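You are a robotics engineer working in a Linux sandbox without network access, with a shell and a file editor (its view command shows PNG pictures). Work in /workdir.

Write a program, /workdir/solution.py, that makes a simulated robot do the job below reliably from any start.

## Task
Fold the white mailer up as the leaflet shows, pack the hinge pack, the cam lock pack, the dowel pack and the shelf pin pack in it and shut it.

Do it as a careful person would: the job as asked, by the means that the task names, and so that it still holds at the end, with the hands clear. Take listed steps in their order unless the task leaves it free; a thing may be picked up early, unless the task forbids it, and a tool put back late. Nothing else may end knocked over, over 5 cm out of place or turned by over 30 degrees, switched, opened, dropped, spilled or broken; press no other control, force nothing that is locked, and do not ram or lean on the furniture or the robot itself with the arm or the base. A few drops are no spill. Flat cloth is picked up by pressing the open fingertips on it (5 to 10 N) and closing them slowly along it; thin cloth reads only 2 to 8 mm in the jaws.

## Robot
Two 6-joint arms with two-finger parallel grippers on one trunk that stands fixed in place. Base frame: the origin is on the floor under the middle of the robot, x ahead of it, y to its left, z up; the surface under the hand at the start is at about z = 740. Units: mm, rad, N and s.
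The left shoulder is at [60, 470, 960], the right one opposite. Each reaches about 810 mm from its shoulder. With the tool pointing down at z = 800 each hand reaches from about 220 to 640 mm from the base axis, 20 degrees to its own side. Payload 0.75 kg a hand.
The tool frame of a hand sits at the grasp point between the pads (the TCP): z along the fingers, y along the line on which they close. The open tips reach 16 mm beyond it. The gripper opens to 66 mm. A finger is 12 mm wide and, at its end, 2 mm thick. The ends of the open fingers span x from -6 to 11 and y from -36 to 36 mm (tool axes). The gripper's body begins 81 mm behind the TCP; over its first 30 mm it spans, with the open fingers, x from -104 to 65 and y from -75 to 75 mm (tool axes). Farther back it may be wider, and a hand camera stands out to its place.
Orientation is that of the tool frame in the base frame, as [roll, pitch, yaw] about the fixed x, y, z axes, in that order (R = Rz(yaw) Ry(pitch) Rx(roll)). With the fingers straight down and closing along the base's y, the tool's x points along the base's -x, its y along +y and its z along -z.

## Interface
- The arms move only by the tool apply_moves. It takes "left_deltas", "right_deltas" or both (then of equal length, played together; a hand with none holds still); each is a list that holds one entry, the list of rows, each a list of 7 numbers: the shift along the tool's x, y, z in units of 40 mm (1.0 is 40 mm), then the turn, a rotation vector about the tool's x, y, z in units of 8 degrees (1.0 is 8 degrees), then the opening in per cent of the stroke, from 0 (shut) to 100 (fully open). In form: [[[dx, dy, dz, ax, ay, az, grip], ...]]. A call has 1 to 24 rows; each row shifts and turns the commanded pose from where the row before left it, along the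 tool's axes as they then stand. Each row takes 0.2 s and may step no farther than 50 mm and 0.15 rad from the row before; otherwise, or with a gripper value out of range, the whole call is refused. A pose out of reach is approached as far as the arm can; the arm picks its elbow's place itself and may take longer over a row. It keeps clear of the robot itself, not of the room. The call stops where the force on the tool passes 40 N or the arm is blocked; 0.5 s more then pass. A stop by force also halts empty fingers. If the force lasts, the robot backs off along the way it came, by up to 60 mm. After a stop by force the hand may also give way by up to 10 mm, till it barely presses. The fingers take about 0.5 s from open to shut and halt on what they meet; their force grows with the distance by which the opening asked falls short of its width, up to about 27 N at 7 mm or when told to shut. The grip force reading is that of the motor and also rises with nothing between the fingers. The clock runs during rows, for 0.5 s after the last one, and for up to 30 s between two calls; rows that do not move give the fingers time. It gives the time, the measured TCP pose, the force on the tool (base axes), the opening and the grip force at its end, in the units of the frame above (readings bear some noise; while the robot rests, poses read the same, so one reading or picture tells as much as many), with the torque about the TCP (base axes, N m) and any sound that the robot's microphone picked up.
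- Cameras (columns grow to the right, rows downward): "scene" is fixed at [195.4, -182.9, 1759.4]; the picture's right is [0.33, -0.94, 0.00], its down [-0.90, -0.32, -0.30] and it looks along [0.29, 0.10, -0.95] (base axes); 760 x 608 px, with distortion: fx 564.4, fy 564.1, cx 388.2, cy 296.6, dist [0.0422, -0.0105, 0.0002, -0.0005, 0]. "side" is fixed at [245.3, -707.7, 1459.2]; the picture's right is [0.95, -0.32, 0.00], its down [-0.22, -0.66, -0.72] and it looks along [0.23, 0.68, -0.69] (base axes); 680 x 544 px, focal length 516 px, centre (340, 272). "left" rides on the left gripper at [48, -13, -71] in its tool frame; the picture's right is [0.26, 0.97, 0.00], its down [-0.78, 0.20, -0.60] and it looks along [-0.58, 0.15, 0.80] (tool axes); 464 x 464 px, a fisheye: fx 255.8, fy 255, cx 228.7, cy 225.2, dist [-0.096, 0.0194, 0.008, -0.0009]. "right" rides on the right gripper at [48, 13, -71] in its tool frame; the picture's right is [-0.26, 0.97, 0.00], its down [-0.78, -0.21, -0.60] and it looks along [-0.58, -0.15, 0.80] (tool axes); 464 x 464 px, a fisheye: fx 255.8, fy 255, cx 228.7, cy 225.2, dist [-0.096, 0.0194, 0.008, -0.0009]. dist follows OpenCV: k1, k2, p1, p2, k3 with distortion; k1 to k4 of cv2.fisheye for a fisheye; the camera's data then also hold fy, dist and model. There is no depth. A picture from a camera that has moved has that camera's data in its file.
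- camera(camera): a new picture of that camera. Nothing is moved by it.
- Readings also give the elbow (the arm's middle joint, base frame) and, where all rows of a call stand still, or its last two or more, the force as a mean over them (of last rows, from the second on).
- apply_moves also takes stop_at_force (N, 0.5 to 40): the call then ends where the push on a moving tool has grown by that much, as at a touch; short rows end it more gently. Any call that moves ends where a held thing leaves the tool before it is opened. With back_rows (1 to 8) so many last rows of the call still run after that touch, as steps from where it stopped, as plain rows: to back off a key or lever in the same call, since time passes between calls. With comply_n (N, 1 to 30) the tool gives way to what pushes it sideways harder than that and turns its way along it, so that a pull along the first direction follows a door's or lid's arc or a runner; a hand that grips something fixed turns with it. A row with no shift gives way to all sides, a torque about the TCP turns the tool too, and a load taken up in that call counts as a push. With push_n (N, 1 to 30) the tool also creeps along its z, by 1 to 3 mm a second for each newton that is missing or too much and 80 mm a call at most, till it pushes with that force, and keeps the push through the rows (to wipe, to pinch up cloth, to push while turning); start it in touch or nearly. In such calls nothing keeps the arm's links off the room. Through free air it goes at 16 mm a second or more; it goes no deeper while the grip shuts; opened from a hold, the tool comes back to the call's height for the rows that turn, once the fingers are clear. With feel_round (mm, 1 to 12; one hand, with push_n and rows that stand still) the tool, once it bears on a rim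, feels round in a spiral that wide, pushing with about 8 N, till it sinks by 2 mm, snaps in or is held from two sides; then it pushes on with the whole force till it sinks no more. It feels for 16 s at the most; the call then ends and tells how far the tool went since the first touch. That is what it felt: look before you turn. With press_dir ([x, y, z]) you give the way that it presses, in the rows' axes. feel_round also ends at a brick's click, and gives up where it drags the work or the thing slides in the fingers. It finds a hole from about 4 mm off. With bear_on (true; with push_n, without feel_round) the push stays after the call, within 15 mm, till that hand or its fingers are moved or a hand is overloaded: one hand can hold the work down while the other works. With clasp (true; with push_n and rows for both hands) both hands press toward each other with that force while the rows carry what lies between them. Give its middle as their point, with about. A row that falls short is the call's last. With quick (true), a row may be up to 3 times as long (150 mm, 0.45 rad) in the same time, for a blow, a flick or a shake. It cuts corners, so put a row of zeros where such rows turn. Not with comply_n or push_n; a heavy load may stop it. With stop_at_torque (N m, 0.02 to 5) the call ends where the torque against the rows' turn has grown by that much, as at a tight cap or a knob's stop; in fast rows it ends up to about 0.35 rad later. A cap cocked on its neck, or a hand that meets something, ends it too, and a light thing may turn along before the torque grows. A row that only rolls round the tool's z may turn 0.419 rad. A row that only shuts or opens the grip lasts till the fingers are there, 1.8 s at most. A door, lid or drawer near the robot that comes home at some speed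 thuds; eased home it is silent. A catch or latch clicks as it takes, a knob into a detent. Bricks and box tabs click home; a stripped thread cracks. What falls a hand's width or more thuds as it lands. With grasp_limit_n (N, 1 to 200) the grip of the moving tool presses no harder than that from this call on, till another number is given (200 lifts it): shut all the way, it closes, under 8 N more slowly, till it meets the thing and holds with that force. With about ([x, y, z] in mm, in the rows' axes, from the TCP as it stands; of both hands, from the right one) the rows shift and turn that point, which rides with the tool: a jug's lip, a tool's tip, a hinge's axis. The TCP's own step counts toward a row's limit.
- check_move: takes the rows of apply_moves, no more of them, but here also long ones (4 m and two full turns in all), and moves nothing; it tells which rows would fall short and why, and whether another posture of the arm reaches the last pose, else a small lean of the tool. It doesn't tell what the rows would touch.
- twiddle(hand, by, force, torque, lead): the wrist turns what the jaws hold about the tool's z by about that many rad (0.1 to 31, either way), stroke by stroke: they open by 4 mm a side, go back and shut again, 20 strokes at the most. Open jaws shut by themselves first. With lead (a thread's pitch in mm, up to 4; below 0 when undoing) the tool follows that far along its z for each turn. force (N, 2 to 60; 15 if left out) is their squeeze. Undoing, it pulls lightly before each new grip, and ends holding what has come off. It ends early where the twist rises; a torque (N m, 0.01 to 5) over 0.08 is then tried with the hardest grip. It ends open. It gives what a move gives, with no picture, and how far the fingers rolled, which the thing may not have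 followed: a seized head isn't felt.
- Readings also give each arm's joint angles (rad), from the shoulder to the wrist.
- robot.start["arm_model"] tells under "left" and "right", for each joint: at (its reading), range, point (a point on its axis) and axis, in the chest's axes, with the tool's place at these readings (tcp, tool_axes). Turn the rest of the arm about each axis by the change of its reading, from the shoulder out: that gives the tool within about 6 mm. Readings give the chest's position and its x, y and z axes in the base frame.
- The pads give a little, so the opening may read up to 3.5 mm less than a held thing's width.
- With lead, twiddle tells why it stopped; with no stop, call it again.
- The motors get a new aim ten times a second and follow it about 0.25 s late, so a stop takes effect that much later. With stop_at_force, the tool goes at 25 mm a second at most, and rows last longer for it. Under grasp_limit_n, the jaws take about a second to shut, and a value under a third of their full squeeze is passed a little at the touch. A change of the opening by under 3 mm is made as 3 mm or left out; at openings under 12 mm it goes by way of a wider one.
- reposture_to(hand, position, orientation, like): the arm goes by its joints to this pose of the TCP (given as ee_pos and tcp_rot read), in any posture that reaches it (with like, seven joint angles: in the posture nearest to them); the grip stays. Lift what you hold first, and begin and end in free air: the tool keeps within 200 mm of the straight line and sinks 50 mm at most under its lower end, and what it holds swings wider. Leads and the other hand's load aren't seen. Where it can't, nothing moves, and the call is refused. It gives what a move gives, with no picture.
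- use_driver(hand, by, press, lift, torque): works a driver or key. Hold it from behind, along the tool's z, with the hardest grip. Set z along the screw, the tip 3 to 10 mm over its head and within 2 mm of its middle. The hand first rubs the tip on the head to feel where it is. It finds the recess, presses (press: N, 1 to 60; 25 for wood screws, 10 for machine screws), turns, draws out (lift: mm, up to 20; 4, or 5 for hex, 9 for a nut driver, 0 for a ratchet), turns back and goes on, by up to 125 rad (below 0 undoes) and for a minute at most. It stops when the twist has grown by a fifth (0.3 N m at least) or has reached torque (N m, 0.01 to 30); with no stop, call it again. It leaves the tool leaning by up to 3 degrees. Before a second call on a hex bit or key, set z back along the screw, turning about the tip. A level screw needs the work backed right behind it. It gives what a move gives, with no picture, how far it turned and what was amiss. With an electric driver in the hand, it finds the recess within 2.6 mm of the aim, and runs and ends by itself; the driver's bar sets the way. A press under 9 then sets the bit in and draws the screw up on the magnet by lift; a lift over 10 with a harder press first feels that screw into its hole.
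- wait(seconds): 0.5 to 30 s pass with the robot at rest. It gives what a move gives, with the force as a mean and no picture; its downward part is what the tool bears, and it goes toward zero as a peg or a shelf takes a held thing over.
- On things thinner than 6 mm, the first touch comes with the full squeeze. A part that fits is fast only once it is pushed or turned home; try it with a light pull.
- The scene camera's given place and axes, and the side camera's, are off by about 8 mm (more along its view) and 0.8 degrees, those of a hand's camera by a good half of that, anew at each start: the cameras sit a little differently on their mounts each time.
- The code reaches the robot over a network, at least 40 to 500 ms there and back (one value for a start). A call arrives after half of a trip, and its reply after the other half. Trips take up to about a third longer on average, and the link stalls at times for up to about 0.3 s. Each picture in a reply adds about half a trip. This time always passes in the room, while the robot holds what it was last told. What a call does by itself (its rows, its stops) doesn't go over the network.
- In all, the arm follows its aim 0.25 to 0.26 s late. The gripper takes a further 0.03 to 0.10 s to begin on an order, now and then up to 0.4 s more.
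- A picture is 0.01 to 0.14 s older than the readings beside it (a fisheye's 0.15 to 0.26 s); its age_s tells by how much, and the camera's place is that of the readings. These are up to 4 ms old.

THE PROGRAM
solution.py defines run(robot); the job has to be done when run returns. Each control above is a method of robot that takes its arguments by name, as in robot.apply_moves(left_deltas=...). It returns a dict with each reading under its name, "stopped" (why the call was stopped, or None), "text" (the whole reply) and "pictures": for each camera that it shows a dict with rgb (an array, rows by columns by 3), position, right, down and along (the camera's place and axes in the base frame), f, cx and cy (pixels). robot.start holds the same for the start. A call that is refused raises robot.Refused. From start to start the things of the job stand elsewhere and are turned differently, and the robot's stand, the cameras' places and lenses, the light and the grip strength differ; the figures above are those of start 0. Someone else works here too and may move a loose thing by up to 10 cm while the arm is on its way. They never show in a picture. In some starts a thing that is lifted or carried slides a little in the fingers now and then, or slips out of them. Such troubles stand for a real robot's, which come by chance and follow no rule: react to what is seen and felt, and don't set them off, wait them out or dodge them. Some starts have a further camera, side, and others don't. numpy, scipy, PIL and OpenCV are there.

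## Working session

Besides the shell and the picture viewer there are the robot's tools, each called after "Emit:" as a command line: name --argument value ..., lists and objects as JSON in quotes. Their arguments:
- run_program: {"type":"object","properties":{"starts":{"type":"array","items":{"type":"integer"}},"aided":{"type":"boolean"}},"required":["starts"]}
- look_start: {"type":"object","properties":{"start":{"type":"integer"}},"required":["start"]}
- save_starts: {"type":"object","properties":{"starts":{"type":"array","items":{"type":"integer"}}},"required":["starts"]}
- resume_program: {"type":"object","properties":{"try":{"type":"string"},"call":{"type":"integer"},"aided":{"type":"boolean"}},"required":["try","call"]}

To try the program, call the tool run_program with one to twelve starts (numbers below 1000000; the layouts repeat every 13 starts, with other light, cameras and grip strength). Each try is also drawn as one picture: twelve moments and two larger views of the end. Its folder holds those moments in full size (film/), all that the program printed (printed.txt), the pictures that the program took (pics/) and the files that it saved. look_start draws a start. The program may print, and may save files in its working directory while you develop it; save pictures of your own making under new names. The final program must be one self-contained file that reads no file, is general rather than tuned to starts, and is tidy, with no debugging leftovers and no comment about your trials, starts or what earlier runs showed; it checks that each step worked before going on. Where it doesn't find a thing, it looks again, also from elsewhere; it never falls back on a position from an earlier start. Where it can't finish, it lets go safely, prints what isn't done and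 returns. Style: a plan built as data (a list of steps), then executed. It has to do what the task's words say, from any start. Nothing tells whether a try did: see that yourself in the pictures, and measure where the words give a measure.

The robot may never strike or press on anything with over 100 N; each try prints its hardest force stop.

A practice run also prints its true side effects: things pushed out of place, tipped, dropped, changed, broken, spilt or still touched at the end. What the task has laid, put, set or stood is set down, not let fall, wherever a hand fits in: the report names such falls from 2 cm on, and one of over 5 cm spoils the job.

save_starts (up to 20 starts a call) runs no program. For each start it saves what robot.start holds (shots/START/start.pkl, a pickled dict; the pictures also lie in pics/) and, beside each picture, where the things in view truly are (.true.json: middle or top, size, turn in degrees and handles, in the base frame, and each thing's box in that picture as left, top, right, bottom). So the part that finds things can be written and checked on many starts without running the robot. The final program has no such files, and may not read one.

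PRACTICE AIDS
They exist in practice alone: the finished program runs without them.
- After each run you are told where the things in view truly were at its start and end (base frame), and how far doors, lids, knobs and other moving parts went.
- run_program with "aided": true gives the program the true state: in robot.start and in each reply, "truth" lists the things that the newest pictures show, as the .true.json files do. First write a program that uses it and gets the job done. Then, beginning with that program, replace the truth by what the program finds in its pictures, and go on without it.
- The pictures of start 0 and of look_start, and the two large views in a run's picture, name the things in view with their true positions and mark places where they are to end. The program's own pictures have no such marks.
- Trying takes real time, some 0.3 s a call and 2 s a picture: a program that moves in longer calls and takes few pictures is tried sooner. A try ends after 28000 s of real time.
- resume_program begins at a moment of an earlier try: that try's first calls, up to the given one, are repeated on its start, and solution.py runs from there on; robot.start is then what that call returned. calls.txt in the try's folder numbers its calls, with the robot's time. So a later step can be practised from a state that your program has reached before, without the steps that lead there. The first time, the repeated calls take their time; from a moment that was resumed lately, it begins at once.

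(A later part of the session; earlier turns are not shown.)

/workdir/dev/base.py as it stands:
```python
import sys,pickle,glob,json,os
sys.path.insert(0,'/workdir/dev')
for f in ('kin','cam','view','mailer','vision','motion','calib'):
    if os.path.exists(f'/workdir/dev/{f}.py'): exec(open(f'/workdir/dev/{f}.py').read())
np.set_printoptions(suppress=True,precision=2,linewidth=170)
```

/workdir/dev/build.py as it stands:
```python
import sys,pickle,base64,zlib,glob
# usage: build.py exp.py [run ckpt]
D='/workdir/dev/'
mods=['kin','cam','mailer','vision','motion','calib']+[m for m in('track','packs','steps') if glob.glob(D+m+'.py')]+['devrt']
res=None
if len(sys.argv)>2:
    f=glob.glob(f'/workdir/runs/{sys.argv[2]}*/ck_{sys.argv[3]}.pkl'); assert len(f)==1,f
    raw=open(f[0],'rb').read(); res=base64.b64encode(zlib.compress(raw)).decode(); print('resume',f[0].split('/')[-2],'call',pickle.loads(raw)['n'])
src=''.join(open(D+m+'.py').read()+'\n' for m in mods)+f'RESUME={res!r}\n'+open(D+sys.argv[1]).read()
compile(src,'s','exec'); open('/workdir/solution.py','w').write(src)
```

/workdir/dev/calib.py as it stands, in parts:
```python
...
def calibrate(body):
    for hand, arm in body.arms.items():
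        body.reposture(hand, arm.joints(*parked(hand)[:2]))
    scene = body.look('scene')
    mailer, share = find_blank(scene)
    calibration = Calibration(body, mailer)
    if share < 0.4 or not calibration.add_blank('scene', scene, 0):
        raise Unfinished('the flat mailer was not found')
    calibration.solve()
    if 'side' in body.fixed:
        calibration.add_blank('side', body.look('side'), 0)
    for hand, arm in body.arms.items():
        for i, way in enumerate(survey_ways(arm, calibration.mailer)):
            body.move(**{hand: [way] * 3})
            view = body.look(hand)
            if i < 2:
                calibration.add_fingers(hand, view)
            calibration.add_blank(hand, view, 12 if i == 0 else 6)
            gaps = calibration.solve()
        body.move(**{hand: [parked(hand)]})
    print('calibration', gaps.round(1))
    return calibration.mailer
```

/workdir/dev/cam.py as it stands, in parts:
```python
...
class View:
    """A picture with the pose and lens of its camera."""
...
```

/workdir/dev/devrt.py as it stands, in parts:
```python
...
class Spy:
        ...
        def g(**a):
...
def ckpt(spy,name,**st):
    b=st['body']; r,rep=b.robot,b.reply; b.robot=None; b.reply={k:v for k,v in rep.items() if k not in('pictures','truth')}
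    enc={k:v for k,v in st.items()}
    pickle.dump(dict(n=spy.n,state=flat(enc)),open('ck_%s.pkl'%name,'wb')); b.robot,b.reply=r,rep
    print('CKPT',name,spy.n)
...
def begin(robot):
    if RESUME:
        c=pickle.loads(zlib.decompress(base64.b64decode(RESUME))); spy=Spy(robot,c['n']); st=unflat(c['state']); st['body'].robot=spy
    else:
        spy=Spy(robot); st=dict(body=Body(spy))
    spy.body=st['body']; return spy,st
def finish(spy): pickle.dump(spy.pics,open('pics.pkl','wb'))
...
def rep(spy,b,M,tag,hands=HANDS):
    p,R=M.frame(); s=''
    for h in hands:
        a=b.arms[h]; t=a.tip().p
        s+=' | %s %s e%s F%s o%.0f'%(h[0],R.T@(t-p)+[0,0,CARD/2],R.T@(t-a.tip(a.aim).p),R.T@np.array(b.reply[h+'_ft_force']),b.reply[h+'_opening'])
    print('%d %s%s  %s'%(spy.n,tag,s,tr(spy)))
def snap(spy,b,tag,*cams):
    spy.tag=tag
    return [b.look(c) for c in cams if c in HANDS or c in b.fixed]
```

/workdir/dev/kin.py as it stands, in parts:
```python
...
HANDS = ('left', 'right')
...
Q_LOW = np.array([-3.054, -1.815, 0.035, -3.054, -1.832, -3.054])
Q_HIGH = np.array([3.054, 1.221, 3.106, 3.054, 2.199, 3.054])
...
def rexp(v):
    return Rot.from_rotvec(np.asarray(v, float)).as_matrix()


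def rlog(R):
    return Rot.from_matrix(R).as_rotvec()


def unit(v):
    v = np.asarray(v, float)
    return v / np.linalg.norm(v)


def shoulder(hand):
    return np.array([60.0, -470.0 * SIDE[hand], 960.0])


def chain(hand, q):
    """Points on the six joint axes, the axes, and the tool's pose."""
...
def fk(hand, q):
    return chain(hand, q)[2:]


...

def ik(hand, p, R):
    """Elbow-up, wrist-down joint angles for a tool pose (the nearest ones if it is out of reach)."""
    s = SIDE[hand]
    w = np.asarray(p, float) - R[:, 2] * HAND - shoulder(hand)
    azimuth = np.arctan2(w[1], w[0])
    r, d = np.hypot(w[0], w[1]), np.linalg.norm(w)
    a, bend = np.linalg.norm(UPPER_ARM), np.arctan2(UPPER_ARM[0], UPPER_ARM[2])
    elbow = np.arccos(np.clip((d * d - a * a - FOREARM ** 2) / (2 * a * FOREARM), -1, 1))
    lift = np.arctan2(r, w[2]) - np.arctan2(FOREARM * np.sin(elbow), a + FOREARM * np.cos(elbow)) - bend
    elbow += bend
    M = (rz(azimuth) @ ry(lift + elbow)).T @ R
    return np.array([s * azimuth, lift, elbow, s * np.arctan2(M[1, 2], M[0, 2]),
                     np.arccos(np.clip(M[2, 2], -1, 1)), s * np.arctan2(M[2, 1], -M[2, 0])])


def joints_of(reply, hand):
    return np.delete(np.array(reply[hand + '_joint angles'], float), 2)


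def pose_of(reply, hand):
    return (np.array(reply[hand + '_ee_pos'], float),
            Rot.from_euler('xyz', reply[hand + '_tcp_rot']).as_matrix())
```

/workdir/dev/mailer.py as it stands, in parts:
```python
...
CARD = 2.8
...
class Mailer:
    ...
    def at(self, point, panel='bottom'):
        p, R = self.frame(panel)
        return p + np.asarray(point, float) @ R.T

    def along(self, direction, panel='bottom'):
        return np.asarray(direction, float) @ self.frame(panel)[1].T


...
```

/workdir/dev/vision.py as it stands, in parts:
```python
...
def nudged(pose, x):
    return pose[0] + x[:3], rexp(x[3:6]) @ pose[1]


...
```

Emit:
resume_program --try "005_start4" --call 34

```text
start 4: the program ran to its end; ended at 172 s after 45 calls; force stops 0; side effects: none; picture: runs/008_start4/film.png
truly, at the start (base frame, mm): white mailer middle [330.0, 42.0, 741.0], turned -86.0 degrees; hinge pack middle [310.0, 368.0, 751.0], turned -146.0 degrees; white mailer inside top [334.0, 42.0, 743.0], turned -86.0 degrees; cam lock pack middle [442.0, 282.0, 749.0], turned 2.0 degrees; dowel pack middle [369.0, -250.0, 749.0], turned 126.0 degrees; shelf pin pack middle [506.0, -282.0, 748.0], turned -17.0 degrees; white mailer right front ear middle [254.0, -83.0, 741.0], turned to -0.0 degrees (shut 90.0, open 0.0); white mailer right outer wall middle [339.0, -86.0, 741.0], turned to -0.0 degrees (shut 90.0, open 0.0); white mailer right wall top middle [341.0, -118.0, 741.0], turned to 0.0 degrees (shut 90.0, open 0.0); white mailer right inner wall middle [343.0, -151.0, 741.0], turned to 0.0 degrees (shut 90.0, open 0.0); white mailer front wall middle [245.0, 36.0, 741.0], turned to 0.0 degrees (shut 90.0, open 0.0); white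 mailer right back ear middle [423.0, -72.0, 741.0], turned to 0.0 degrees (shut 90.0, open 0.0); white mailer back wall middle [416.0, 48.0, 741.0], turned to -0.0 degrees (shut 90.0, open 0.0); white mailer left back ear middle [406.0, 168.0, 741.0], turned to 0.0 degrees (shut 90.0, open 0.0); white mailer left lid wing middle [494.0, 162.0, 741.0], turned to 0.0 degrees (shut 90.0, open 0.0); white mailer left inner wall middle [317.0, 235.0, 741.0], turned to 0.0 degrees (shut 90.0, open 0.0)
truly, at the end (base frame, mm): white mailer middle [330.0, 42.0, 741.0], turned -86.0 degrees; hinge pack middle [310.0, 368.0, 751.0], turned -146.0 degrees; white mailer inside top [334.0, 42.0, 743.0], turned -86.0 degrees; cam lock pack middle [442.0, 282.0, 749.0], turned 2.0 degrees; dowel pack middle [369.0, -250.0, 749.0], turned 126.0 degrees; shelf pin pack middle [506.0, -282.0, 748.0], turned -17.0 degrees; white mailer left inner wall middle [317.0, 235.0, 741.0], turned to 0.0 degrees (shut 90.0, open 0.0); white mailer left wall top middle [319.0, 203.0, 741.0], turned to 0.0 degrees (shut 90.0, open 0.0); white mailer left outer wall middle [321.0, 170.0, 741.0], turned to -0.0 degrees (shut 90.0, open 0.0); white mailer right inner wall middle [343.0, -151.0, 741.0], turned to 0.0 degrees (shut 90.0, open 0.0); white mailer left front ear middle [238.0, 156.0, 741.0], turned to -0.0 degrees (shut 90.0, open 0.0); white mailer left back ear middle [406.0, 168.0, 741.0], turned to 0.0 degrees (shut 90.0, open 0.0); white mailer right wall top middle [341.0, -118.0, 741.0], turned to 0.0 degrees (shut 90.0, open 0.0); white mailer right outer wall middle [339.0, -86.0, 741.0], turned to -0.0 degrees (shut 90.0, open 0.0); white mailer right front ear middle [254.0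, -83.0, 741.0], turned to -0.0 degrees (shut 90.0, open 0.0); white mailer left lid wing middle [494.0, 162.0, 741.0], turned to 0.0 degrees (shut 90.0, open 0.0)
truly, parts that move: white mailer right front ear turns from 90 (shut) to 0 (open) degrees: -0 at the start, -0 to -0 on the way, -0 at the end; white mailer right outer wall turns from 90 (shut) to 0 (open) degrees: -0 at the start, -0 to -0 on the way, -0 at the end; white mailer right wall top turns from 90 (shut) to 0 (open) degrees: 0 at the start, 0 to 0 on the way, 0 at the end; white mailer right inner wall turns from 90 (shut) to 0 (open) degrees: 0 at the start, 0 to 0 on the way, 0 at the end; white mailer front wall turns from 90 (shut) to 0 (open) degrees: 0 at the start, 0 to 0 on the way, 0 at the end; white mailer right back ear turns from 90 (shut) to 0 (open) degrees: 0 at the start, 0 to 0 on the way, 0 at the end; white mailer back wall turns from 90 (shut) to 0 (open) degrees: -0 at the start, -0 to -0 on the way, -0 at the end; white mailer left back ear turns from 90 (shut) to 0 (open) degrees: 0 at the start, 0 to 0 on the way, 0 at the end
0.3 1.4 1.  0.2] | [-3 27 18  2 -3 -9] tau[-0.   1.   0.6 -0.1]
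 w3.0 t119.2  | [ 0 24 14 -2 -1 -9] tau[-0.1  0.9  0.4 -0.1] | [-3 26 16  2 -1 -8] tau[-0.3  1.   0.6 -0.1]
down30 t120.7  | [  1   5  -1 -13   2  11] tau[ 0.  -0.9 -0.9 -0.1] | [-3  2  4  2  0 -1] tau[ 0.  -0.7 -0.9 -0.2]
 w1.0 t122.5  | [  1   5   1 -11   2   7] tau[-0.3 -1.1 -0.9 -0.1] | [-3  3  6  6  0 -4] tau[-0.3 -0.9 -0.7 -0.1]
 w3.0 t126.3  | [  1   5   3 -11   2   7] tau[-0.2 -0.6 -0.8 -0.2] | [-3  5  8  6  0 -4] tau[ 0.5 -0.8 -0.6  0.1]
repost t128.3  | [  1   7   3 -11   2   7] tau[-0.  -0.9 -0.8 -0.1] | [-3  5  8  6 -2 -4] tau[ 0.1 -1.  -0.6  0. ]
 w3.0 t132.1  | [ 1  7  3 -9  2  7] tau[-0.1 -0.6 -0.2  0.1] | [-3  5  8  6 -2 -6] tau[ 0.  -0.5 -0.3  0. ]
up30 t133.5  | [ 0 28 16 -1 -3 -9] tau[0.1 1.3 0.9 0.1] | [ -3  27  19   5  -5 -13] tau[-0.3  1.5  1.  -0. ]
down30 t134.9  | [  1   5  -1 -13   3   9] tau[-0.1 -0.5 -0.2  0.1] | [-3  3  2  0  1  1] tau[-0.2 -0.8 -0.8 -0.2]
arrive t139.9  | [ -7   2  -2  17   5 -17] tau[ 0.  -0.6 -0.5  0. ] | [-3  6  1  0 -4 -3] tau[-0.  -0.4 -0.3  0.1]
 w0.5 t141.2  | [ -7   3   0  15   1 -17] tau[-0.2 -0.3 -0.1  0.1] | [-3  8  3 -3 -7 -1] tau[-0.3 -0.6 -0.4  0.1]
 w1.0 t143.1  | [ -5   3   0  15   1 -17] tau[-0.  -0.3  0.1  0.2] | [-3  8  5 -3 -7  1] tau[ 0.3 -0.6 -0.6 -0.1]
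 w4.0 t147.9  | [ -5   3   1  15   1 -17] tau[-0.3 -0.2  0.   0.2] | [-3  8  5 -3 -7  1] tau[ 0.  -0.4 -0.2  0.1]
up30 t149.5  | [-3 23 16 -2 -7  3] tau[-0.1  0.9  0.6 -0.2] | [-3 19 20 -1 -7  6] tau[-0.2  1.2  0.7 -0.2]
 w1.0 t151.3  | [-3 21 16 -2 -5  3] tau[-0.2  1.   0.9 -0. ] | [-3 19 20 -1 -7  6] tau[-0.5  1.1  0.7 -0.1]
 w3.0 t155.1  | [-3 21 14  0 -5  3] tau[ 0.2  0.9  0.2 -0.4] | [-3 18 17  1 -7  6] tau[-0.3  1.   0.7 -0.1]
down30 t156.7  | [-3  3  1  5  1 -9] tau[-0.2 -0.9 -0.8  0. ] | [-3  4  3  0 -2  1] tau[ 0.1 -0.5 -0.8 -0.2]
 w1.0 t158.5  | [-3  3  1  5 -1 -9] tau[-0.2 -0.6 -0.1  0.3] | [-2  4  3  0 -2  1] tau[-0.1 -0.5 -0.3  0.1]
 w3.0 t162.3  | [-3  5  3  5 -1 -9] tau[-0.3 -0.5 -0.4  0.1] | [-2  4  5  0 -2  1] tau[ 0.1 -0.8 -0.6 -0. ]
repost t164.7  | [-1  5  3  5 -1 -9] tau[-0.2 -0.6 -0.2  0.2] | [-2  4  5  0 -2  1] tau[-0.3 -0.5 -0.6  0. ]
 w3.0 t168.5  | [-1  5  5  5 -1 -7] tau[-0.1 -0.2  0.1  0.2] | [-2  6  6  0 -2  1] tau[-0.1 -0.5 -0.1  0.2]
up30 t170.1  | [-1 23 14 -2 -5  5] tau[ 0.1  0.6  0.5 -0.1] | [-2 23 17  1 -5  6] tau[-0.1  0.8  0.4 -0.2]
down30 t171.7  | [-1  5  0  5 -1 -9] tau[ 0.  -0.7 -0.7 -0. ] | [-2  4  1  0  0 -1] tau[ 0.  -0.6 -0.4  0.1]
```

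```bash
cd /workdir; cat runs/008_start4/printed.txt | head -32
```

```text
arrive t67.7  | [-1  7 -1 -1  5 -2] tau[-0.1 -0.6 -0.5 -0.1] | [-1  6 -1 -1  5  0] tau[-0.  -0.3 -0.2 -0. ]
 w0.5 t69.0  | [ 1  7 -1 -1  4  0] tau[-0.1 -0.7 -0.4  0. ] | [-1  7 -1 -1  4  0] tau[-0.5 -0.7 -0.5 -0.1]
 w1.0 t70.8  | [ 1  9  1 -1  4  0] tau[-0.4 -0.3 -0.4 -0.1] | [-1  7  1 -1  4  0] tau[ 0.  -0.8 -0.5 -0.1]
 w4.0 t75.5  | [ 1  9  1 -1  4  1] tau[-0.4 -0.1  0.   0. ] | [-1  9  1 -1  2  0] tau[-0.2 -0.9 -0.5 -0. ]
up30 t77.2  | [ 1 31 10 -4  2  5] tau[-0.1  1.3  0.8 -0.1] | [-1 28 16 -2 -1  3] tau[0.3 1.2 0.8 0. ]
 w1.0 t79.0  | [ 1 29  9 -4  2  5] tau[ 0.3  0.7  0.3 -0.1] | [-1 28 16 -2  0  3] tau[-0.1  1.3  0.8  0. ]
 w3.0 t82.8  | [ 1 27  9 -4  2  5] tau[-0.2  0.6 -0.  -0.2] | [-1 27 15 -2  0  3] tau[-0.1  0.8  0.5  0. ]
down30 t84.4  | [ 1  9 -3 -1  5  1] tau[ 0.1 -1.1 -0.9 -0.1] | [-1  6  2 -1  2  0] tau[ 0.  -0.5 -0.4 -0.1]
 w1.0 t86.2  | [ 1  9 -3 -1  5  1] tau[ 0.1 -0.6 -0.3  0. ] | [ 1  6  2 -1  2  2] tau[ 0.3 -0.8 -0.6 -0.1]
 w3.0 t90.0  | [ 1 11 -1 -1  5  1] tau[ 0.2 -0.8 -0.7 -0.1] | [ 1  7  4 -1  2  2] tau[-0.1 -0.4 -0.1  0. ]
repost t92.0  | [ 1 11 -1 -1  5  1] tau[ 0.  -0.6 -0.2  0.2] | [ 1  7  4 -1  2  2] tau[ 0.2 -0.5 -0.1  0.1]
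 w3.0 t95.8  | [ 1 11  1 -1  4  1] tau[ 0.  -0.7 -0.4 -0. ] | [ 1  7  4 -1  2  2] tau[-0.1 -0.6 -0.1  0.1]
up30 t97.4  | [ 1 27 15 -2  0  5] tau[0.3 1.5 1.  0. ] | [ 1 30 15 -2  0  5] tau[-0.2  1.5  0.8 -0. ]
down30 t99.1  | [ 1  7 -1  1  2  1] tau[-0.2 -0.6 -0.4 -0. ] | [ 1  6 -1 -1  5  2] tau[-0.1 -0.9 -0.7 -0.1]
arrive t104.1  | [ -1   5  -1 -15   3  11] tau[ 0.1 -0.7 -0.5 -0. ] | [-5  2  2 -3  3  3] tau[-0.2 -1.  -1.1 -0.3]
 w0.5 t105.5  | [ -1   7  -1 -11   2   9] tau[ 0.1 -0.9 -0.7 -0.1] | [-5  3  4  2  0 -1] tau[-0.1 -1.2 -1.1 -0.2]
 w1.0 t107.3  | [ -1   7  -1 -11   2   9] tau[-0.  -0.7 -0.6 -0. ] | [-3  5  4  2  0 -1] tau[ 0.1 -1.  -0.7 -0. ]
 w4.0 t112.1  | [ -1   7   1 -11   2   9] tau[-0.1 -0.9 -0.7 -0.1] | [-3  5  6  4  0 -1] tau[-0.3 -0.4 -0.6 -0.2]
up30 t113.5  | [  0  26  18  -1  -3 -11] tau[ 0.   1.3  0.7 -0. ] | [-3 27 19  3 -5 -9] tau[-0.1  1.4  0.7 -0.1]
 w1.0 t115.4  | [ 0 26 16 -2 -1 -9] tau[0.3 1.4 1.  0.2] | [-3 27 18  2 -3 -9] tau[-0.   1.   0.6 -0.1]
 w3.0 t119.2  | [ 0 24 14 -2 -1 -9] tau[-0.1  0.9  0.4 -0.1] | [-3 26 16  2 -1 -8] tau[-0.3  1.   0.6 -0.1]
down30 t120.7  | [  1   5  -1 -13   2  11] tau[ 0.  -0.9 -0.9 -0.1] | [-3  2  4  2  0 -1] tau[ 0.  -0.7 -0.9 -0.2]
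 w1.0 t122.5  | [  1   5   1 -11   2   7] tau[-0.3 -1.1 -0.9 -0.1] | [-3  3  6  6  0 -4] tau[-0.3 -0.9 -0.7 -0.1]
 w3.0 t126.3  | [  1   5   3 -11   2   7] tau[-0.2 -0.6 -0.8 -0.2] | [-3  5  8  6  0 -4] tau[ 0.5 -0.8 -0.6  0.1]
repost t128.3  | [  1   7   3 -11   2   7] tau[-0.  -0.9 -0.8 -0.1] | [-3  5  8  6 -2 -4] tau[ 0.1 -1.  -0.6  0. ]
 w3.0 t132.1  | [ 1  7  3 -9  2  7] tau[-0.1 -0.6 -0.2  0.1] | [-3  5  8  6 -2 -6] tau[ 0.  -0.5 -0.3  0. ]
up30 t133.5  | [ 0 28 16 -1 -3 -9] tau[0.1 1.3 0.9 0.1] | [ -3  27  19   5  -5 -13] tau[-0.3  1.5  1.  -0. ]
down30 t134.9  | [  1   5  -1 -13   3   9] tau[-0.1 -0.5 -0.2  0.1] | [-3  3  2  0  1  1] tau[-0.2 -0.8 -0.8 -0.2]
arrive t139.9  | [ -7   2  -2  17   5 -17] tau[ 0.  -0.6 -0.5  0. ] | [-3  6  1  0 -4 -3] tau[-0.  -0.4 -0.3  0.1]
 w0.5 t141.2  | [ -7   3   0  15   1 -17] tau[-0.2 -0.3 -0.1  0.1] | [-3  8  3 -3 -7 -1] tau[-0.3 -0.6 -0.4  0.1]
 w1.0 t143.1  | [ -5   3   0  15   1 -17] tau[-0.  -0.3  0.1  0.2] | [-3  8  5 -3 -7  1] tau[ 0.3 -0.6 -0.6 -0.1]
 w4.0 t147.9  | [ -5   3   1  15   1 -17] tau[-0.3 -0.2  0.   0.2] | [-3  8  5 -3 -7  1] tau[ 0.  -0.4 -0.2  0.1]
```

```bash
cd /workdir; ls runs/002_start4 runs/003_start4 runs/003_start9; cat > tmp/sag.py <<'E'
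exec(open('dev/base.py').read())
def grav(h,q,com=(-12,0,-110)):
    P,A,p,R=chain(h,q); S,E,W=P[0],P[2],P[3]
    ms=[(0.8,S+0.7*(E-S),2),(0.75,E+0.55*(W-E),4),(1.0,p+R@np.array(com),6)]
    t=np.zeros(6)
    for m,c,n in ms:
        t[:n]+=np.einsum('ij,ij->i',A[:n],np.cross(c-P[:n],[0,0,-9.81*m]))/1000
    return t
for f in sorted(glob.glob('runs/00[23]*/data.pkl')):
    D=pickle.load(open(f,'rb'))['log']; rows=[]; prev={}
    for e in D:
        for h in e['moved']:
            q=joints_of(e['r'],h); qc=ik(h,*e['cmd'][h][:2])
            if h in prev and np.abs(q-qc).max()<0.06:
                rows.append((h,q,qc,np.clip((qc-prev[h])/0.02,-1,1)))
            prev[h]=qc
    print(f,len(rows))
    for h in HANDS:
        rr=[r for r in rows if r[0]==h]
        for j in range(6):
            X=np.array([[grav(h,r[1])[j],r[3][j],1] for r in rr]); y=np.array([(r[1]-r[2])[j]*1000 for r in rr])
            k=np.linalg.lstsq(X,y,rcond=None)[0]; k2=np.linalg.lstsq(X[:,:2],y,rcond=None)[0]
            print(h,j,k,'res %.1f'%np.std(y-X@k),k2,'res %.1f'%np.std(y-X[:,:2]@k2),'g range',X[:,0].min().round(2),X[:,0].max().round(2))
E
python3 tmp/sag.py
```

```text
runs/002_start4:
calls.txt
film
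film.png
pics
printed.txt
solution.py

runs/003_start4:
calls.txt
data.pkl
film
film.png
pics
printed.txt
solution.py

runs/003_start9:
calls.txt
data.pkl
film
film.png
pics
printed.txt
solution.py
runs/003_start4/data.pkl 90
left 0 [ 0.   -1.92  0.96] res 3.6 [ 0.   -1.99] res 3.6 g range 0.0 0.0
left 1 [ 0.13 -9.81  2.32] res 7.4 [  0.4  -10.09] res 7.4 g range 2.96 10.42
left 2 [ 13.28  -6.2  -50.22] res 8.7 [ 0.39 -6.96] res 8.9 g range 3.49 4.16
left 3 [-6.59 -3.73 -8.9 ] res 5.2 [10.11 -2.16] res 6.1 g range -0.35 0.4
left 4 [ 1.67 -3.27 -0.4 ] res 5.9 [ 0.75 -3.37] res 5.9 g range -0.17 0.27
left 5 [-16.95  -7.34   2.11] res 5.6 [ 3.08 -7.12] res 5.7 g range -0.03 0.04
right 0 [ 0.   -1.04 -0.3 ] res 2.7 [ 0.   -1.06] res 2.7 g range 0.0 0.0
right 1 [  0.62 -11.17  -2.75] res 10.9 [  0.32 -10.98] res 10.9 g range 3.06 10.59
right 2 [-19.55  -8.68  79.94] res 8.7 [ 0.15 -8.53] res 9.0 g range 3.83 4.25
right 3 [-0.63 -2.72  0.97] res 4.3 [-0.89 -2.69] res 4.3 g range -0.42 0.29
right 4 [ 2.96 -1.5   1.71] res 5.6 [10.85 -1.27] res 5.7 g range -0.08 0.41
right 5 [-19.83  -8.39  -3.61] res 5.2 [-20.18  -8.34] res 5.2 g range -0.04 0.04
runs/003_start9/data.pkl 90
left 0 [ 0.   -2.77  0.57] res 3.9 [ 0.   -2.89] res 3.9 g range 0.0 0.0
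left 1 [-0.19 -7.05  4.29] res 8.1 [ 0.31 -7.57] res 8.1 g range 3.01 10.49
left 2 [ 0.3  -6.11  0.88] res 11.0 [ 0.52 -6.09] res 11.0 g range 3.1 4.2
left 3 [ -9.52  -3.23 -11.43] res 5.7 [-2.1  -5.52] res 6.4 g range -0.37 0.4
left 4 [ 2.09 -2.35 -0.45] res 6.5 [ 0.7  -2.41] res 6.5 g range -0.15 0.19
left 5 [-84.87  -6.69   4.29] res 5.2 [-56.61  -6.72] res 5.2 g range -0.03 0.04
right 0 [ 0.  -0.9  0.2] res 3.0 [ 0.  -0.9] res 3.0 g range 0.0 0.0
right 1 [-0.23 -9.34  3.24] res 9.9 [ 0.11 -9.57] res 9.9 g range 3.03 10.59
right 2 [  4.07  -4.28 -14.52] res 7.7 [ 0.56 -4.37] res 7.8 g range 3.89 4.41
right 3 [-9.78 -4.7  -0.18] res 4.6 [-9.56 -4.65] res 4.6 g range -0.43 0.29
right 4 [-14.72  -2.16   2.8 ] res 4.8 [-2.14 -1.67] res 5.0 g range -0.07 0.4
right 5 [-69.3   -6.98  -2.54] res 6.2 [-81.08  -6.76] res 6.2 g range -0.04 0.05
```

```bash
cd /workdir; cat > tmp/sag2.py <<'E'
exec(open('tmp/sag.py').read().split('for f in')[0])
L=pickle.load(open('runs/008_start4/log.pkl','rb'))
for h in HANDS:
    l=[x for x in L if x[1]==h]
    ups=[x for x in l if x[0]=='up30']; dn=[x for x in l if x[0]=='down30']
    for u,d in zip(ups,dn):
        c=((u[3]-u[4])+(d[3]-d[4]))*500; g=grav(h,u[3])
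        print(h,'centre',c.round(1),'half',(((u[3]-u[4])-(d[3]-d[4]))*500).round(1),'g',g.round(2),'dir',((u[4]-d[4])*1000).round(0))
E
python3 tmp/sag2.py
```

```text
left centre [ 0.7 19.8  3.8 -3.   3.8  3.4] half [-0.1 11.1  6.6 -1.5 -1.6  2. ] g [ 0.    6.81  3.24  0.03  0.15 -0.  ] dir [  0. -67. -20.   3.  87.  -4.]
left centre [ 0.7 16.8  7.3 -1.   1.3  3.4] half [-0.1 10.1  8.1 -1.5 -1.1  2. ] g [ 0.    6.78  3.24  0.03  0.15 -0.  ] dir [  0. -67. -20.   3.  87.  -4.]
left centre [ 0.4 15.7  8.3 -6.7 -0.7  0.1] half [ -0.1  10.2   9.3   6.   -2.4 -11. ] g [ 0.    6.86  3.25 -0.27  0.07  0.  ] dir [  0. -70. -17. -82.  69.  98.]
left centre [ 0.4 16.7  7.3 -6.7 -0.2  0.1] half [-0.1 11.2  8.3  6.  -2.9 -9. ] g [ 0.    6.87  3.25 -0.27  0.07  0.  ] dir [  0. -70. -17. -82.  69.  98.]
left centre [-3.3 12.8  8.4  1.4 -2.9 -3.2] half [-0.1 10.2  7.1 -3.5 -3.7  5.9] g [ 0.    5.75  2.82  0.29 -0.18 -0.04] dir [  0. -77. -19.  38.  84. -61.]
left centre [-1.3 13.8  6.9  1.4 -2.9 -2.2] half [-0.1  9.2  6.6 -3.5 -1.7  6.9] g [ 0.    5.76  2.82  0.3  -0.18 -0.04] dir [  0. -77. -19.  38.  84. -61.]
right centre [-1.3 17.3  9.1 -1.8  0.5  1.4] half [ 0.  10.8  6.6 -0.3 -1.9  1.8] g [ 0.    6.75  3.25  0.03  0.18 -0.  ] dir [ -0. -68. -20.   3.  88.  -4.]
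right centre [ 0.7 18.3  7.1 -1.8  2.5  3.4] half [ 0.  11.8  7.6 -0.3 -2.9  1.8] g [ 0.    6.76  3.25  0.04  0.18 -0.  ] dir [ -0. -68. -20.   3.  88.  -4.]
right centre [-2.9 14.4 11.4  2.7 -2.8 -5.2] half [ 0.2 12.6  7.4  0.3 -2.4 -3.8] g [ 0.    6.8   3.26 -0.26  0.1   0.  ] dir [ -0. -71. -17. -85.  69. 101.]
right centre [-2.9 14.9 10.4  2.7 -2.3 -6.2] half [ 0.2 12.1  8.4  2.3 -2.9 -6.8] g [ 0.    6.8   3.26 -0.26  0.1   0.  ] dir [ -0. -71. -17. -85.  69. 101.]
right centre [-3.  11.4 11.4 -0.9 -4.8  3.6] half [ 0.3  7.6  8.7 -0.5 -2.6  2.6] g [ 0.    5.67  2.85  0.29 -0.15 -0.03] dir [ -1. -78. -19.  38.  85. -61.]
right centre [-2.  13.4  8.9  0.1 -2.8  2.6] half [ 0.3  9.6  8.2  0.5 -2.6  3.6] g [ 0.    5.69  2.84  0.29 -0.15 -0.03] dir [ -1. -78. -19.  38.  85. -61.]
```

```bash
cd /workdir/dev; python3 - <<'E'
s=open('kin.py').read()
s=s.replace('''def ik(hand, p, R):''','''def weight_torques(hand, q):
    """About how hard the arm's own weight loads each joint (N m)."""
    points, axes, p, R = chain(hand, q)
    S, E, W = points[[0, 2, 3]]
    torques = np.zeros(6)
    for mass, middle, joints in ((0.8, S + 0.7 * (E - S), 2), (0.75, E + 0.55 * (W - E), 4), (1.0, p + R @ [-12, 0, -110], 6)):
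        torques[:joints] += np.sum(axes * np.cross(middle - points, [0, 0, -0.00981 * mass]), 1)[:joints]
    return torques


def ik(hand, p, R):''')
open('kin.py','w').write(s)
E
cat > motion.py <<'E'
# ---------------------------------------------------------------- moving
from collections import namedtuple

TIP = np.array([2.8, 0.0, 16.0])
DOWN = np.diag([-1.0, 1.0, -1.0])
UP = np.array([0, 0, 1.0])
STIFFNESS = np.array([75.0, 250, 220, 25, 85, 15])
FRICTION = np.array([0.3, 1.0, 0.8, 0.15, 0.15, 0.1])
SOFTNESS = np.array([[0, 2.5, 2.6, 8, 14, 0], [3.5, 10.5, 7.7, 3.5, 2.5, 5.5]]).T / 1000
SOFTNESS_SPREAD = np.array([[1, 1, 1, 6, 8, 1], [1, 2.5, 2, 2, 1, 3]]).T / 1000

# A way point: the middle of the finger ends, the tool's axes, the opening in mm, mm per row to get there,
# and the force (N) with which the fingers push on what they touch there.
Way = namedtuple('Way', 'p R grip pace push', defaults=(None, 30.0, (0.0, 0.0, 0.0)))


class Unfinished(Exception):
    """The job cannot go on."""


class Arm:
    """One arm, with what has been learnt about the errors of its readings and the softness of its joints."""

    def __init__(self, hand, start):
        self.hand = hand
        tool, view = pose_of(start, hand), View(start['pictures'][hand])
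        self.given_mount = tool[1].T @ (view.p - tool[0]), tool[1].T @ view.R
        self.errors = np.zeros(18)
        self.command = tool
        self.reading = self.aim = joints_of(start, hand)
        self.drag, self.trim, self.push = np.zeros(6), np.zeros(6), np.zeros(3)
        self.softness, self.rests = SOFTNESS.copy(), []
        self.grip = 66.0

    def tool(self, q, errors=None):
        e = self.errors if errors is None else errors
        p, R = fk(self.hand, q + e[:6])
        lean, base = rexp(e[9:12]), shoulder(self.hand)
        return lean @ (p - base) + base + e[6:9], lean @ R

    def mount(self, errors=None):
        return nudged(self.given_mount, (self.errors if errors is None else errors)[12:])

    def camera(self, q, errors=None):
        (p, R), (m, M) = self.tool(q, errors), self.mount(errors)
        return p + R @ m, R @ M

    def tip(self, q=None):
        p, R = self.tool(self.reading if q is None else q)
        return Way(p + R @ TIP, R, self.grip)

    def joints(self, p, R):
        lean, base = rexp(self.errors[9:12]), shoulder(self.hand)
        return ik(self.hand, lean.T @ (p - R @ TIP - base - self.errors[6:9]) + base, lean.T @ R) - self.errors[:6]

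    def room(self, p, R):
        """The smallest distance (rad) of any joint from its stop or of the wrist from lying straight."""
        q = self.joints(p, R)
        if np.linalg.norm(self.tip(q).p - p) > 0.5:
            return -1.0
        return min(np.min(q - Q_LOW), np.min(Q_HIGH - q), q[4] - 0.15)

    def learn_softness(self):
        """From a rest in free air: how far each joint sags under load and lags behind its command."""
        self.rests.append((weight_torques(self.hand, self.reading), -self.drag, self.reading - ik(self.hand, *self.command)))
        load, lag, miss = np.transpose(self.rests, (1, 2, 0))
        for j in range(6):
            rows = np.vstack([np.column_stack([load[j], lag[j]]) / 0.002, np.diag(1 / SOFTNESS_SPREAD[j])])
            self.softness[j] = np.linalg.lstsq(rows, np.r_[miss[j] / 0.002, SOFTNESS[j] / SOFTNESS_SPREAD[j]], rcond=None)[0]

    def track(self, ways):
        """Joint angles, opening and push for each row along the way points."""
        rows, last = [], self.tip(self.aim)._replace(push=self.push)
        for way in ways:
            grip = last.grip if way.grip is None else way.grip
            turn = rlog(last.R.T @ way.R)
            count = int(np.ceil(max(np.linalg.norm(way.p - last.p), 300 * np.linalg.norm(turn), 1e-3) / way.pace))
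            for u in np.arange(1, count + 1) / count:
                rows.append((self.joints(last.p + u * (way.p - last.p), last.R @ rexp(u * turn)), grip,
                             (1 - u) * np.asarray(last.push) + u * np.asarray(way.push)))
            last = way._replace(grip=grip)
        return rows

    def row(self, q, grip, push):
        """The interface's row toward these joint angles, led by as much as weight, friction and push take away."""
        self.drag = np.clip(self.drag + (q - self.aim) / 0.0012, -1, 1)
        self.aim, self.grip, self.push = q, grip, push
        points, axes, p, R = chain(self.hand, q)
        torques = np.cross(axes, p + R @ TIP - points) @ push / 1000
        lead = (torques / STIFFNESS - self.softness[:, 0] * weight_torques(self.hand, q) + self.trim
                + self.softness[:, 1] * np.clip(self.drag + 2 * torques / FRICTION, -1, 1))
        p, R = fk(self.hand, np.clip(q + lead, Q_LOW, Q_HIGH))
        p0, R0 = self.command
        shift, turn = R0.T @ (p - p0), rlog(R0.T @ R)
        shift, turn = shift * min(1, 49 / (np.linalg.norm(shift) + 1e-9)), turn * min(1, 0.148 / (np.linalg.norm(turn) + 1e-9))
        self.command = p0 + R0 @ shift, R0 @ rexp(turn)
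        return [float(v) for v in (*(shift / 40), *(np.degrees(turn) / 8), np.clip(grip / 0.66, 0, 100))]


class Body:
    """Both arms and the cameras."""

    def __init__(self, robot):
        self.robot, self.reply = robot, robot.start
        self.arms = {hand: Arm(hand, robot.start) for hand in HANDS}
        self.fixed = {name: None for name in ('scene', 'side') if name in robot.start['pictures']}
        self.heard = ''

    def note(self, reply):
        self.reply = reply
        self.heard += ' '.join(line for line in reply['text'].splitlines() if 'sound' in line.lower() or 'heard' in line.lower())
        for hand, arm in self.arms.items():
            arm.reading = joints_of(reply, hand)

    def reposture(self, hand, q):
        """Goes by the joints, which also makes the commanded pose known."""
        arm = self.arms[hand]
        p, R = fk(hand, q)
        self.note(self.robot.reposture_to(hand=hand, position=p.tolist(), like=np.insert(q, 2, 0.0).tolist(),
                                          orientation=Rot.from_matrix(R).as_euler('xyz').tolist()))
        arm.command, arm.aim, arm.drag = (p, R), q, np.zeros(6)

    def play(self, tracks):
        count = max(len(track) for track in tracks.values())
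        for first in range(0, count, 24):
            rows = {}
            for hand, track in tracks.items():
                rows[hand + '_deltas'] = [[self.arms[hand].row(*track[min(i, len(track) - 1)])
                                           for i in range(first, min(first + 24, count))]]
            self.note(self.robot.apply_moves(**rows))
            if self.reply['stopped']:
                for hand in tracks:
                    arm = self.arms[hand]
                    arm.command, arm.aim, arm.drag, arm.push = pose_of(self.reply, hand), arm.reading, np.zeros(6), np.zeros(3)
                return False
        return True

    def move(self, **ways):
        return self.play({hand: self.arms[hand].track(path) for hand, path in ways.items()})

    def settle(self, *hands, within=1.0, tries=3):
        """Works free hands onto their aims."""
        for _ in range(tries):
            tracks = {}
            for hand in hands:
                arm = self.arms[hand]
                miss = arm.aim - arm.reading
                if np.linalg.norm(arm.tip().p - arm.tip(arm.aim).p) > within:
                    arm.trim = np.clip(arm.trim + 0.6 * miss * (np.abs(arm.drag) > 0.9), -0.02, 0.02)
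                    tracks[hand] = [(arm.aim, arm.grip, arm.push)]
                    arm.drag = np.where(np.abs(miss) > 0.001, np.sign(miss), 0.0)
            if not tracks:
                return
            self.play(tracks)

    def look(self, camera):
        picture = self.robot.camera(camera=camera)['pictures'][camera]
        if camera in self.arms:
            return View(picture, self.arms[camera].camera(self.arms[camera].reading))
        return View(picture, self.fixed[camera])


def aimed(toward, camera_side):
    """Tool axes with the fingers along one direction and the hand camera (tool x) toward another."""
    z = unit(toward)
    x = unit(np.asarray(camera_side, float) - z * np.dot(camera_side, z))
    return np.column_stack([x, np.cross(z, x), z])
E
python3 - <<'E'
s=open('/workdir/dev/calib.py').read()
s=s.replace('''            view = body.look(hand)
''','''            arm.learn_softness()
            view = body.look(hand)
''')
open('/workdir/dev/calib.py','w').write(s)
E
cat > exp6.py <<'E'
def run(robot):
    spy,st=begin(robot); b=st['body']
    try:
        if 'M' not in st:
            M=st['M']=calibrate(b); print(M.x,M.y,np.degrees(M.yaw))
            for h in HANDS: print(h,b.arms[h].softness.T*1000)
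            ckpt(spy,'cal',body=b,M=M)
        M=st['M']
        def W(x,y,z,R,pace=30,push=(0,0,0),grip=0): return Way(M.at((x,y,z-CARD/2)),R,grip,pace,M.along(push))
        Rh=aimed(M.along((-0.35,0.1,-1)),M.along((0,-1,0)))
        b.move(right=[W(50,0,120,Rh),W(50,0,15,Rh)]); rep(spy,b,M,'above',['right'])
        b.move(right=[W(50,0,3,Rh,5),W(50,0,3,Rh,5,(0,0,-5)),W(50,0,3,Rh,5,(0,0,-12))]); rep(spy,b,M,'hold',['right'])
        for tilt in (15,25,40):
            t=np.radians(tilt); R=aimed(M.along((np.sin(t),0,-np.cos(t))),M.along((0,-1,0)))
            b.move(left=[W(-232,0,80,R),W(-232,0,12,R)]); rep(spy,b,M,'tilt %d'%tilt,['left']); snap(spy,b,'t%d'%tilt,'left')
            for x,z,pu in ((-232,1,(0,0,-2)),(-223,1,(0,0,-2)),(-223,1,(4,0,-2)),(-223,3,(4,0,0)),(-223,6,(4,0,0)),(-222,12,(4,0,0)),(-220,20,(4,0,0)),(-210,20,(0,0,0)),(-195,20,(0,0,0))):
                b.move(left=[W(x,0,z,R,4,pu)]); rep(spy,b,M,'  %d %d'%(x,z),['left'])
                if z==12: snap(spy,b,'lift','left')
            snap(spy,b,'end','left')
            b.move(left=[W(-240,0,20,R,10)]); rep(spy,b,M,'back',['left'])
        rep(spy,b,M,'hold',['right'])
    finally: finish(spy)
E
python3 build.py exp6.py
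```

```text
(no output)
```

Emit:
run_program --starts '[4]' --aided true

```text
start 4: the program ran to its end; ended at 122 s after 78 calls; force stops 0; side effects: sp mailer is still touched; picture: runs/009_start4/film.png
truly, at the start (base frame, mm): white mailer middle [330.0, 42.0, 741.0], turned -86.0 degrees; hinge pack middle [310.0, 368.0, 751.0], turned -146.0 degrees; white mailer inside top [334.0, 42.0, 743.0], turned -86.0 degrees; cam lock pack middle [442.0, 282.0, 749.0], turned 2.0 degrees; dowel pack middle [369.0, -250.0, 749.0], turned 126.0 degrees; shelf pin pack middle [506.0, -282.0, 748.0], turned -17.0 degrees; white mailer right front ear middle [254.0, -83.0, 741.0], turned to -0.0 degrees (shut 90.0, open 0.0); white mailer right outer wall middle [339.0, -86.0, 741.0], turned to -0.0 degrees (shut 90.0, open 0.0); white mailer right wall top middle [341.0, -118.0, 741.0], turned to 0.0 degrees (shut 90.0, open 0.0); white mailer right inner wall middle [343.0, -151.0, 741.0], turned to 0.0 degrees (shut 90.0, open 0.0); white mailer front wall middle [245.0, 36.0, 741.0], turned to 0.0 degrees (shut 90.0, open 0.0); white mailer right back ear middle [423.0, -72.0, 741.0], turned to 0.0 degrees (shut 90.0, open 0.0); white mailer back wall middle [416.0, 48.0, 741.0], turned to -0.0 degrees (shut 90.0, open 0.0); white mailer left back ear middle [406.0, 168.0, 741.0], turned to 0.0 degrees (shut 90.0, open 0.0); white mailer left lid wing middle [494.0, 162.0, 741.0], turned to 0.0 degrees (shut 90.0, open 0.0); white mailer left inner wall middle [317.0, 235.0, 741.0], turned to 0.0 degrees (shut 90.0, open 0.0)
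truly, at the end (base frame, mm): white mailer middle [333.0, 38.0, 741.0], turned -87.0 degrees; hinge pack middle [312.0, 360.0, 751.0], turned -147.0 degrees; white mailer inside top [337.0, 38.0, 743.0], turned -87.0 degrees; cam lock pack middle [442.0, 282.0, 749.0], turned 2.0 degrees; dowel pack middle [369.0, -250.0, 749.0], turned 126.0 degrees; shelf pin pack middle [506.0, -282.0, 748.0], turned -17.0 degrees; white mailer left inner wall middle [324.0, 231.0, 742.0], turned to 0.5 degrees (shut 90.0, open 0.0); white mailer right outer wall middle [339.0, -90.0, 742.0], turned to 0.6 degrees (shut 90.0, open 0.0); white mailer left wall top middle [326.0, 198.0, 742.0], turned to 0.4 degrees (shut 90.0, open 0.0); white mailer front wall middle [247.0, 34.0, 742.0], turned to 0.1 degrees (shut 90.0, open 0.0); white mailer back wall middle [419.0, 41.0, 741.0], turned to 0.0 degrees (shut 90.0, open 0.0); white mailer right wall top middle [340.0, -123.0, 742.0], turned to -0.0 degrees (shut 90.0, open 0.0); white mailer right back ear middle [423.0, -78.0, 742.0], turned to 0.0 degrees (shut 90.0, open 0.0); white mailer right front ear middle [254.0, -86.0, 742.0], turned to 0.0 degrees (shut 90.0, open 0.0); white mailer left outer wall middle [327.0, 165.0, 742.0], turned to 0.1 degrees (shut 90.0, open 0.0); white mailer right inner wall middle [342.0, -155.0, 743.0], turned to -0.0 degrees (shut 90.0, open 0.0)
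truly, parts that move: white mailer right front ear turns from 90 (shut) to 0 (open) degrees: -0 at the start, -0 to -0 on the way, 0 at the end; white mailer right outer wall turns from 90 (shut) to 0 (open) degrees: -0 at the start, -0 to 0.7 on the way, 0.6 at the end; white mailer right wall top turns from 90 (shut) to 0 (open) degrees: 0 at the start, 0 to 0 on the way, -0 at the end; white mailer right inner wall turns from 90 (shut) to 0 (open) degrees: 0 at the start, 0 to 0 on the way, -0 at the end; white mailer front wall turns from 90 (shut) to 0 (open) degrees: 0 at the start, 0 to 0.1 on the way, 0.1 at the end; white mailer right back ear turns from 90 (shut) to 0 (open) degrees: 0 at the start, 0 to 0 on the way, 0 at the end; white mailer back wall turns from 90 (shut) to 0 (open) degrees: -0 at the start, -0 to -0 on the way, 0 at the end; white mailer left back ear turns from 90 (shut) to 0 (open) degrees: 0 at the start, 0 to 0 on the way, -0 at the end
 liw=1 lwt=1
54   -223 1 | l [-234.4   -2.1   -0.5] e[-11.4  -2.1  -1.5] F[-15.7  -9.1  19.1] o0  M[331.0, 42.0, 741.0] -86.0 t0 liw=1 lwt=1
55   -223 1 | l [-220.8   -2.4    0.8] e[ 2.2 -2.4 -0.2] F[-3.6 -2.7  3. ] o0  M[330.0, 42.0, 741.0] -86.0 t0 liw=1 lwt=1
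56   -223 3 | l [-220.2   -2.7    3.1] e[ 2.8 -2.7  0.1] F[-2.1 -0.5 -4. ] o0  M[330.0, 42.0, 741.0] -86.0 t0 liw=1 low=2 lwt=1
57   -223 6 | l [-220.    -2.7    6.6] e[ 3.  -2.7  0.6] F[-3.7 -2.5 -3. ] o0  M[330.0, 42.0, 741.0] -86.0 t0 liw=1 low=3 lwt=2
58   -222 12 | l [-219.8   -1.8   12.5] e[ 2.2 -1.8  0.5] F[-3.3 -1.4 -2.9] o0  M[330.0, 42.0, 741.0] -86.0 t0 liw=3 low=5 lwt=3
60   -220 20 | l [-218.4   -1.2   20.5] e[ 1.6 -1.2  0.5] F[-4.3 -1.3 -4. ] o0  M[331.0, 42.0, 741.0] -86.0 t0 liw=4 low=7 lwt=5
61   -210 20 | l [-218.7   -0.1   16.7] e[-8.7 -0.1 -3.3] F[-8.3 -3.9  2.7] o0  M[331.0, 41.0, 741.0] -87.0 t0 liw=6 low=4 lwt=6
62   -195 20 | l [-214.     5.8   15.4] e[-19.    5.8  -4.6] F[-18.2  -4.    5.3] o0  M[333.0, 37.0, 741.0] -87.0 t0 liw=10 lwt=9 row=1
64 back | l [-240.2   -1.1   20.2] e[-0.2 -1.1  0.2] F[ 2.3  3.5 -2.1] o0  M[333.0, 37.0, 741.0] -87.0 t0 row=1
65 tilt 40 | l [-233.5   -1.2   11.2] e[-1.5 -1.2 -0.8] F[-1.  -2.7  2.5] o0  M[333.0, 37.0, 741.0] -87.0 t0 row=1
67   -232 1 | l [-234.6   -3.9   -0.3] e[-2.6 -3.9 -1.3] F[-1.8 -4.2 10.9] o0  M[333.0, 37.0, 741.0] -87.0 t0 row=1
68   -223 1 | l [-234.1   -2.4   -0.5] e[-11.1  -2.4  -1.5] F[-17.2  -8.4  21.1] o0  M[333.0, 37.0, 741.0] -87.0 t0 row=1
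69   -223 1 | l [-219.9   -3.1    0.6] e[ 3.1 -3.1 -0.4] F[-1.5 -2.4  3.7] o0  M[333.0, 37.0, 741.0] -87.0 t0 row=1
70   -223 3 | l [-218.2   -0.8    5.4] e[ 4.8 -0.8  2.4] F[-0.   1.  -2.7] o0  M[333.0, 37.0, 741.0] -87.0 t0 row=1
71   -223 6 | l [-217.6   -0.1    8.2] e[ 5.4 -0.1  2.2] F[ 0.5  2.2 -4.2] o0  M[333.0, 37.0, 741.0] -87.0 t0 
72   -222 12 | l [-216.6    2.4   15.5] e[5.4 2.4 3.5] F[ 0.5  2.4 -3.6] o0  M[333.0, 37.0, 741.0] -87.0 t0 
74   -220 20 | l [-213.4    2.4   23.8] e[6.6 2.4 3.8] F[ 0.5  1.6 -3.7] o0  M[333.0, 38.0, 741.0] -87.0 t0 
75   -210 20 | l [-211.1   -0.1   19.6] e[-1.1 -0.1 -0.4] F[-1.1 -2.4  1.8] o0  M[333.0, 38.0, 741.0] -87.0 t0 
76   -195 20 | l [-196.8   -1.2   18.6] e[-1.8 -1.2 -1.4] F[-1.7 -2.   2.4] o0  M[333.0, 38.0, 741.0] -87.0 t0 
78 back | l [-240.2   -1.8   20.1] e[-0.2 -1.8  0.1] F[ 0.9  2.8 -2.7] o0  M[333.0, 38.0, 741.0] -87.0 t0 
78 hold | r [54.5 -0.2  1.5] e[ 4.5 -0.2 -1.5] F[ 2.4  0.2 18.6] o0  M[333.0, 38.0, 741.0] -87.0 t0
```

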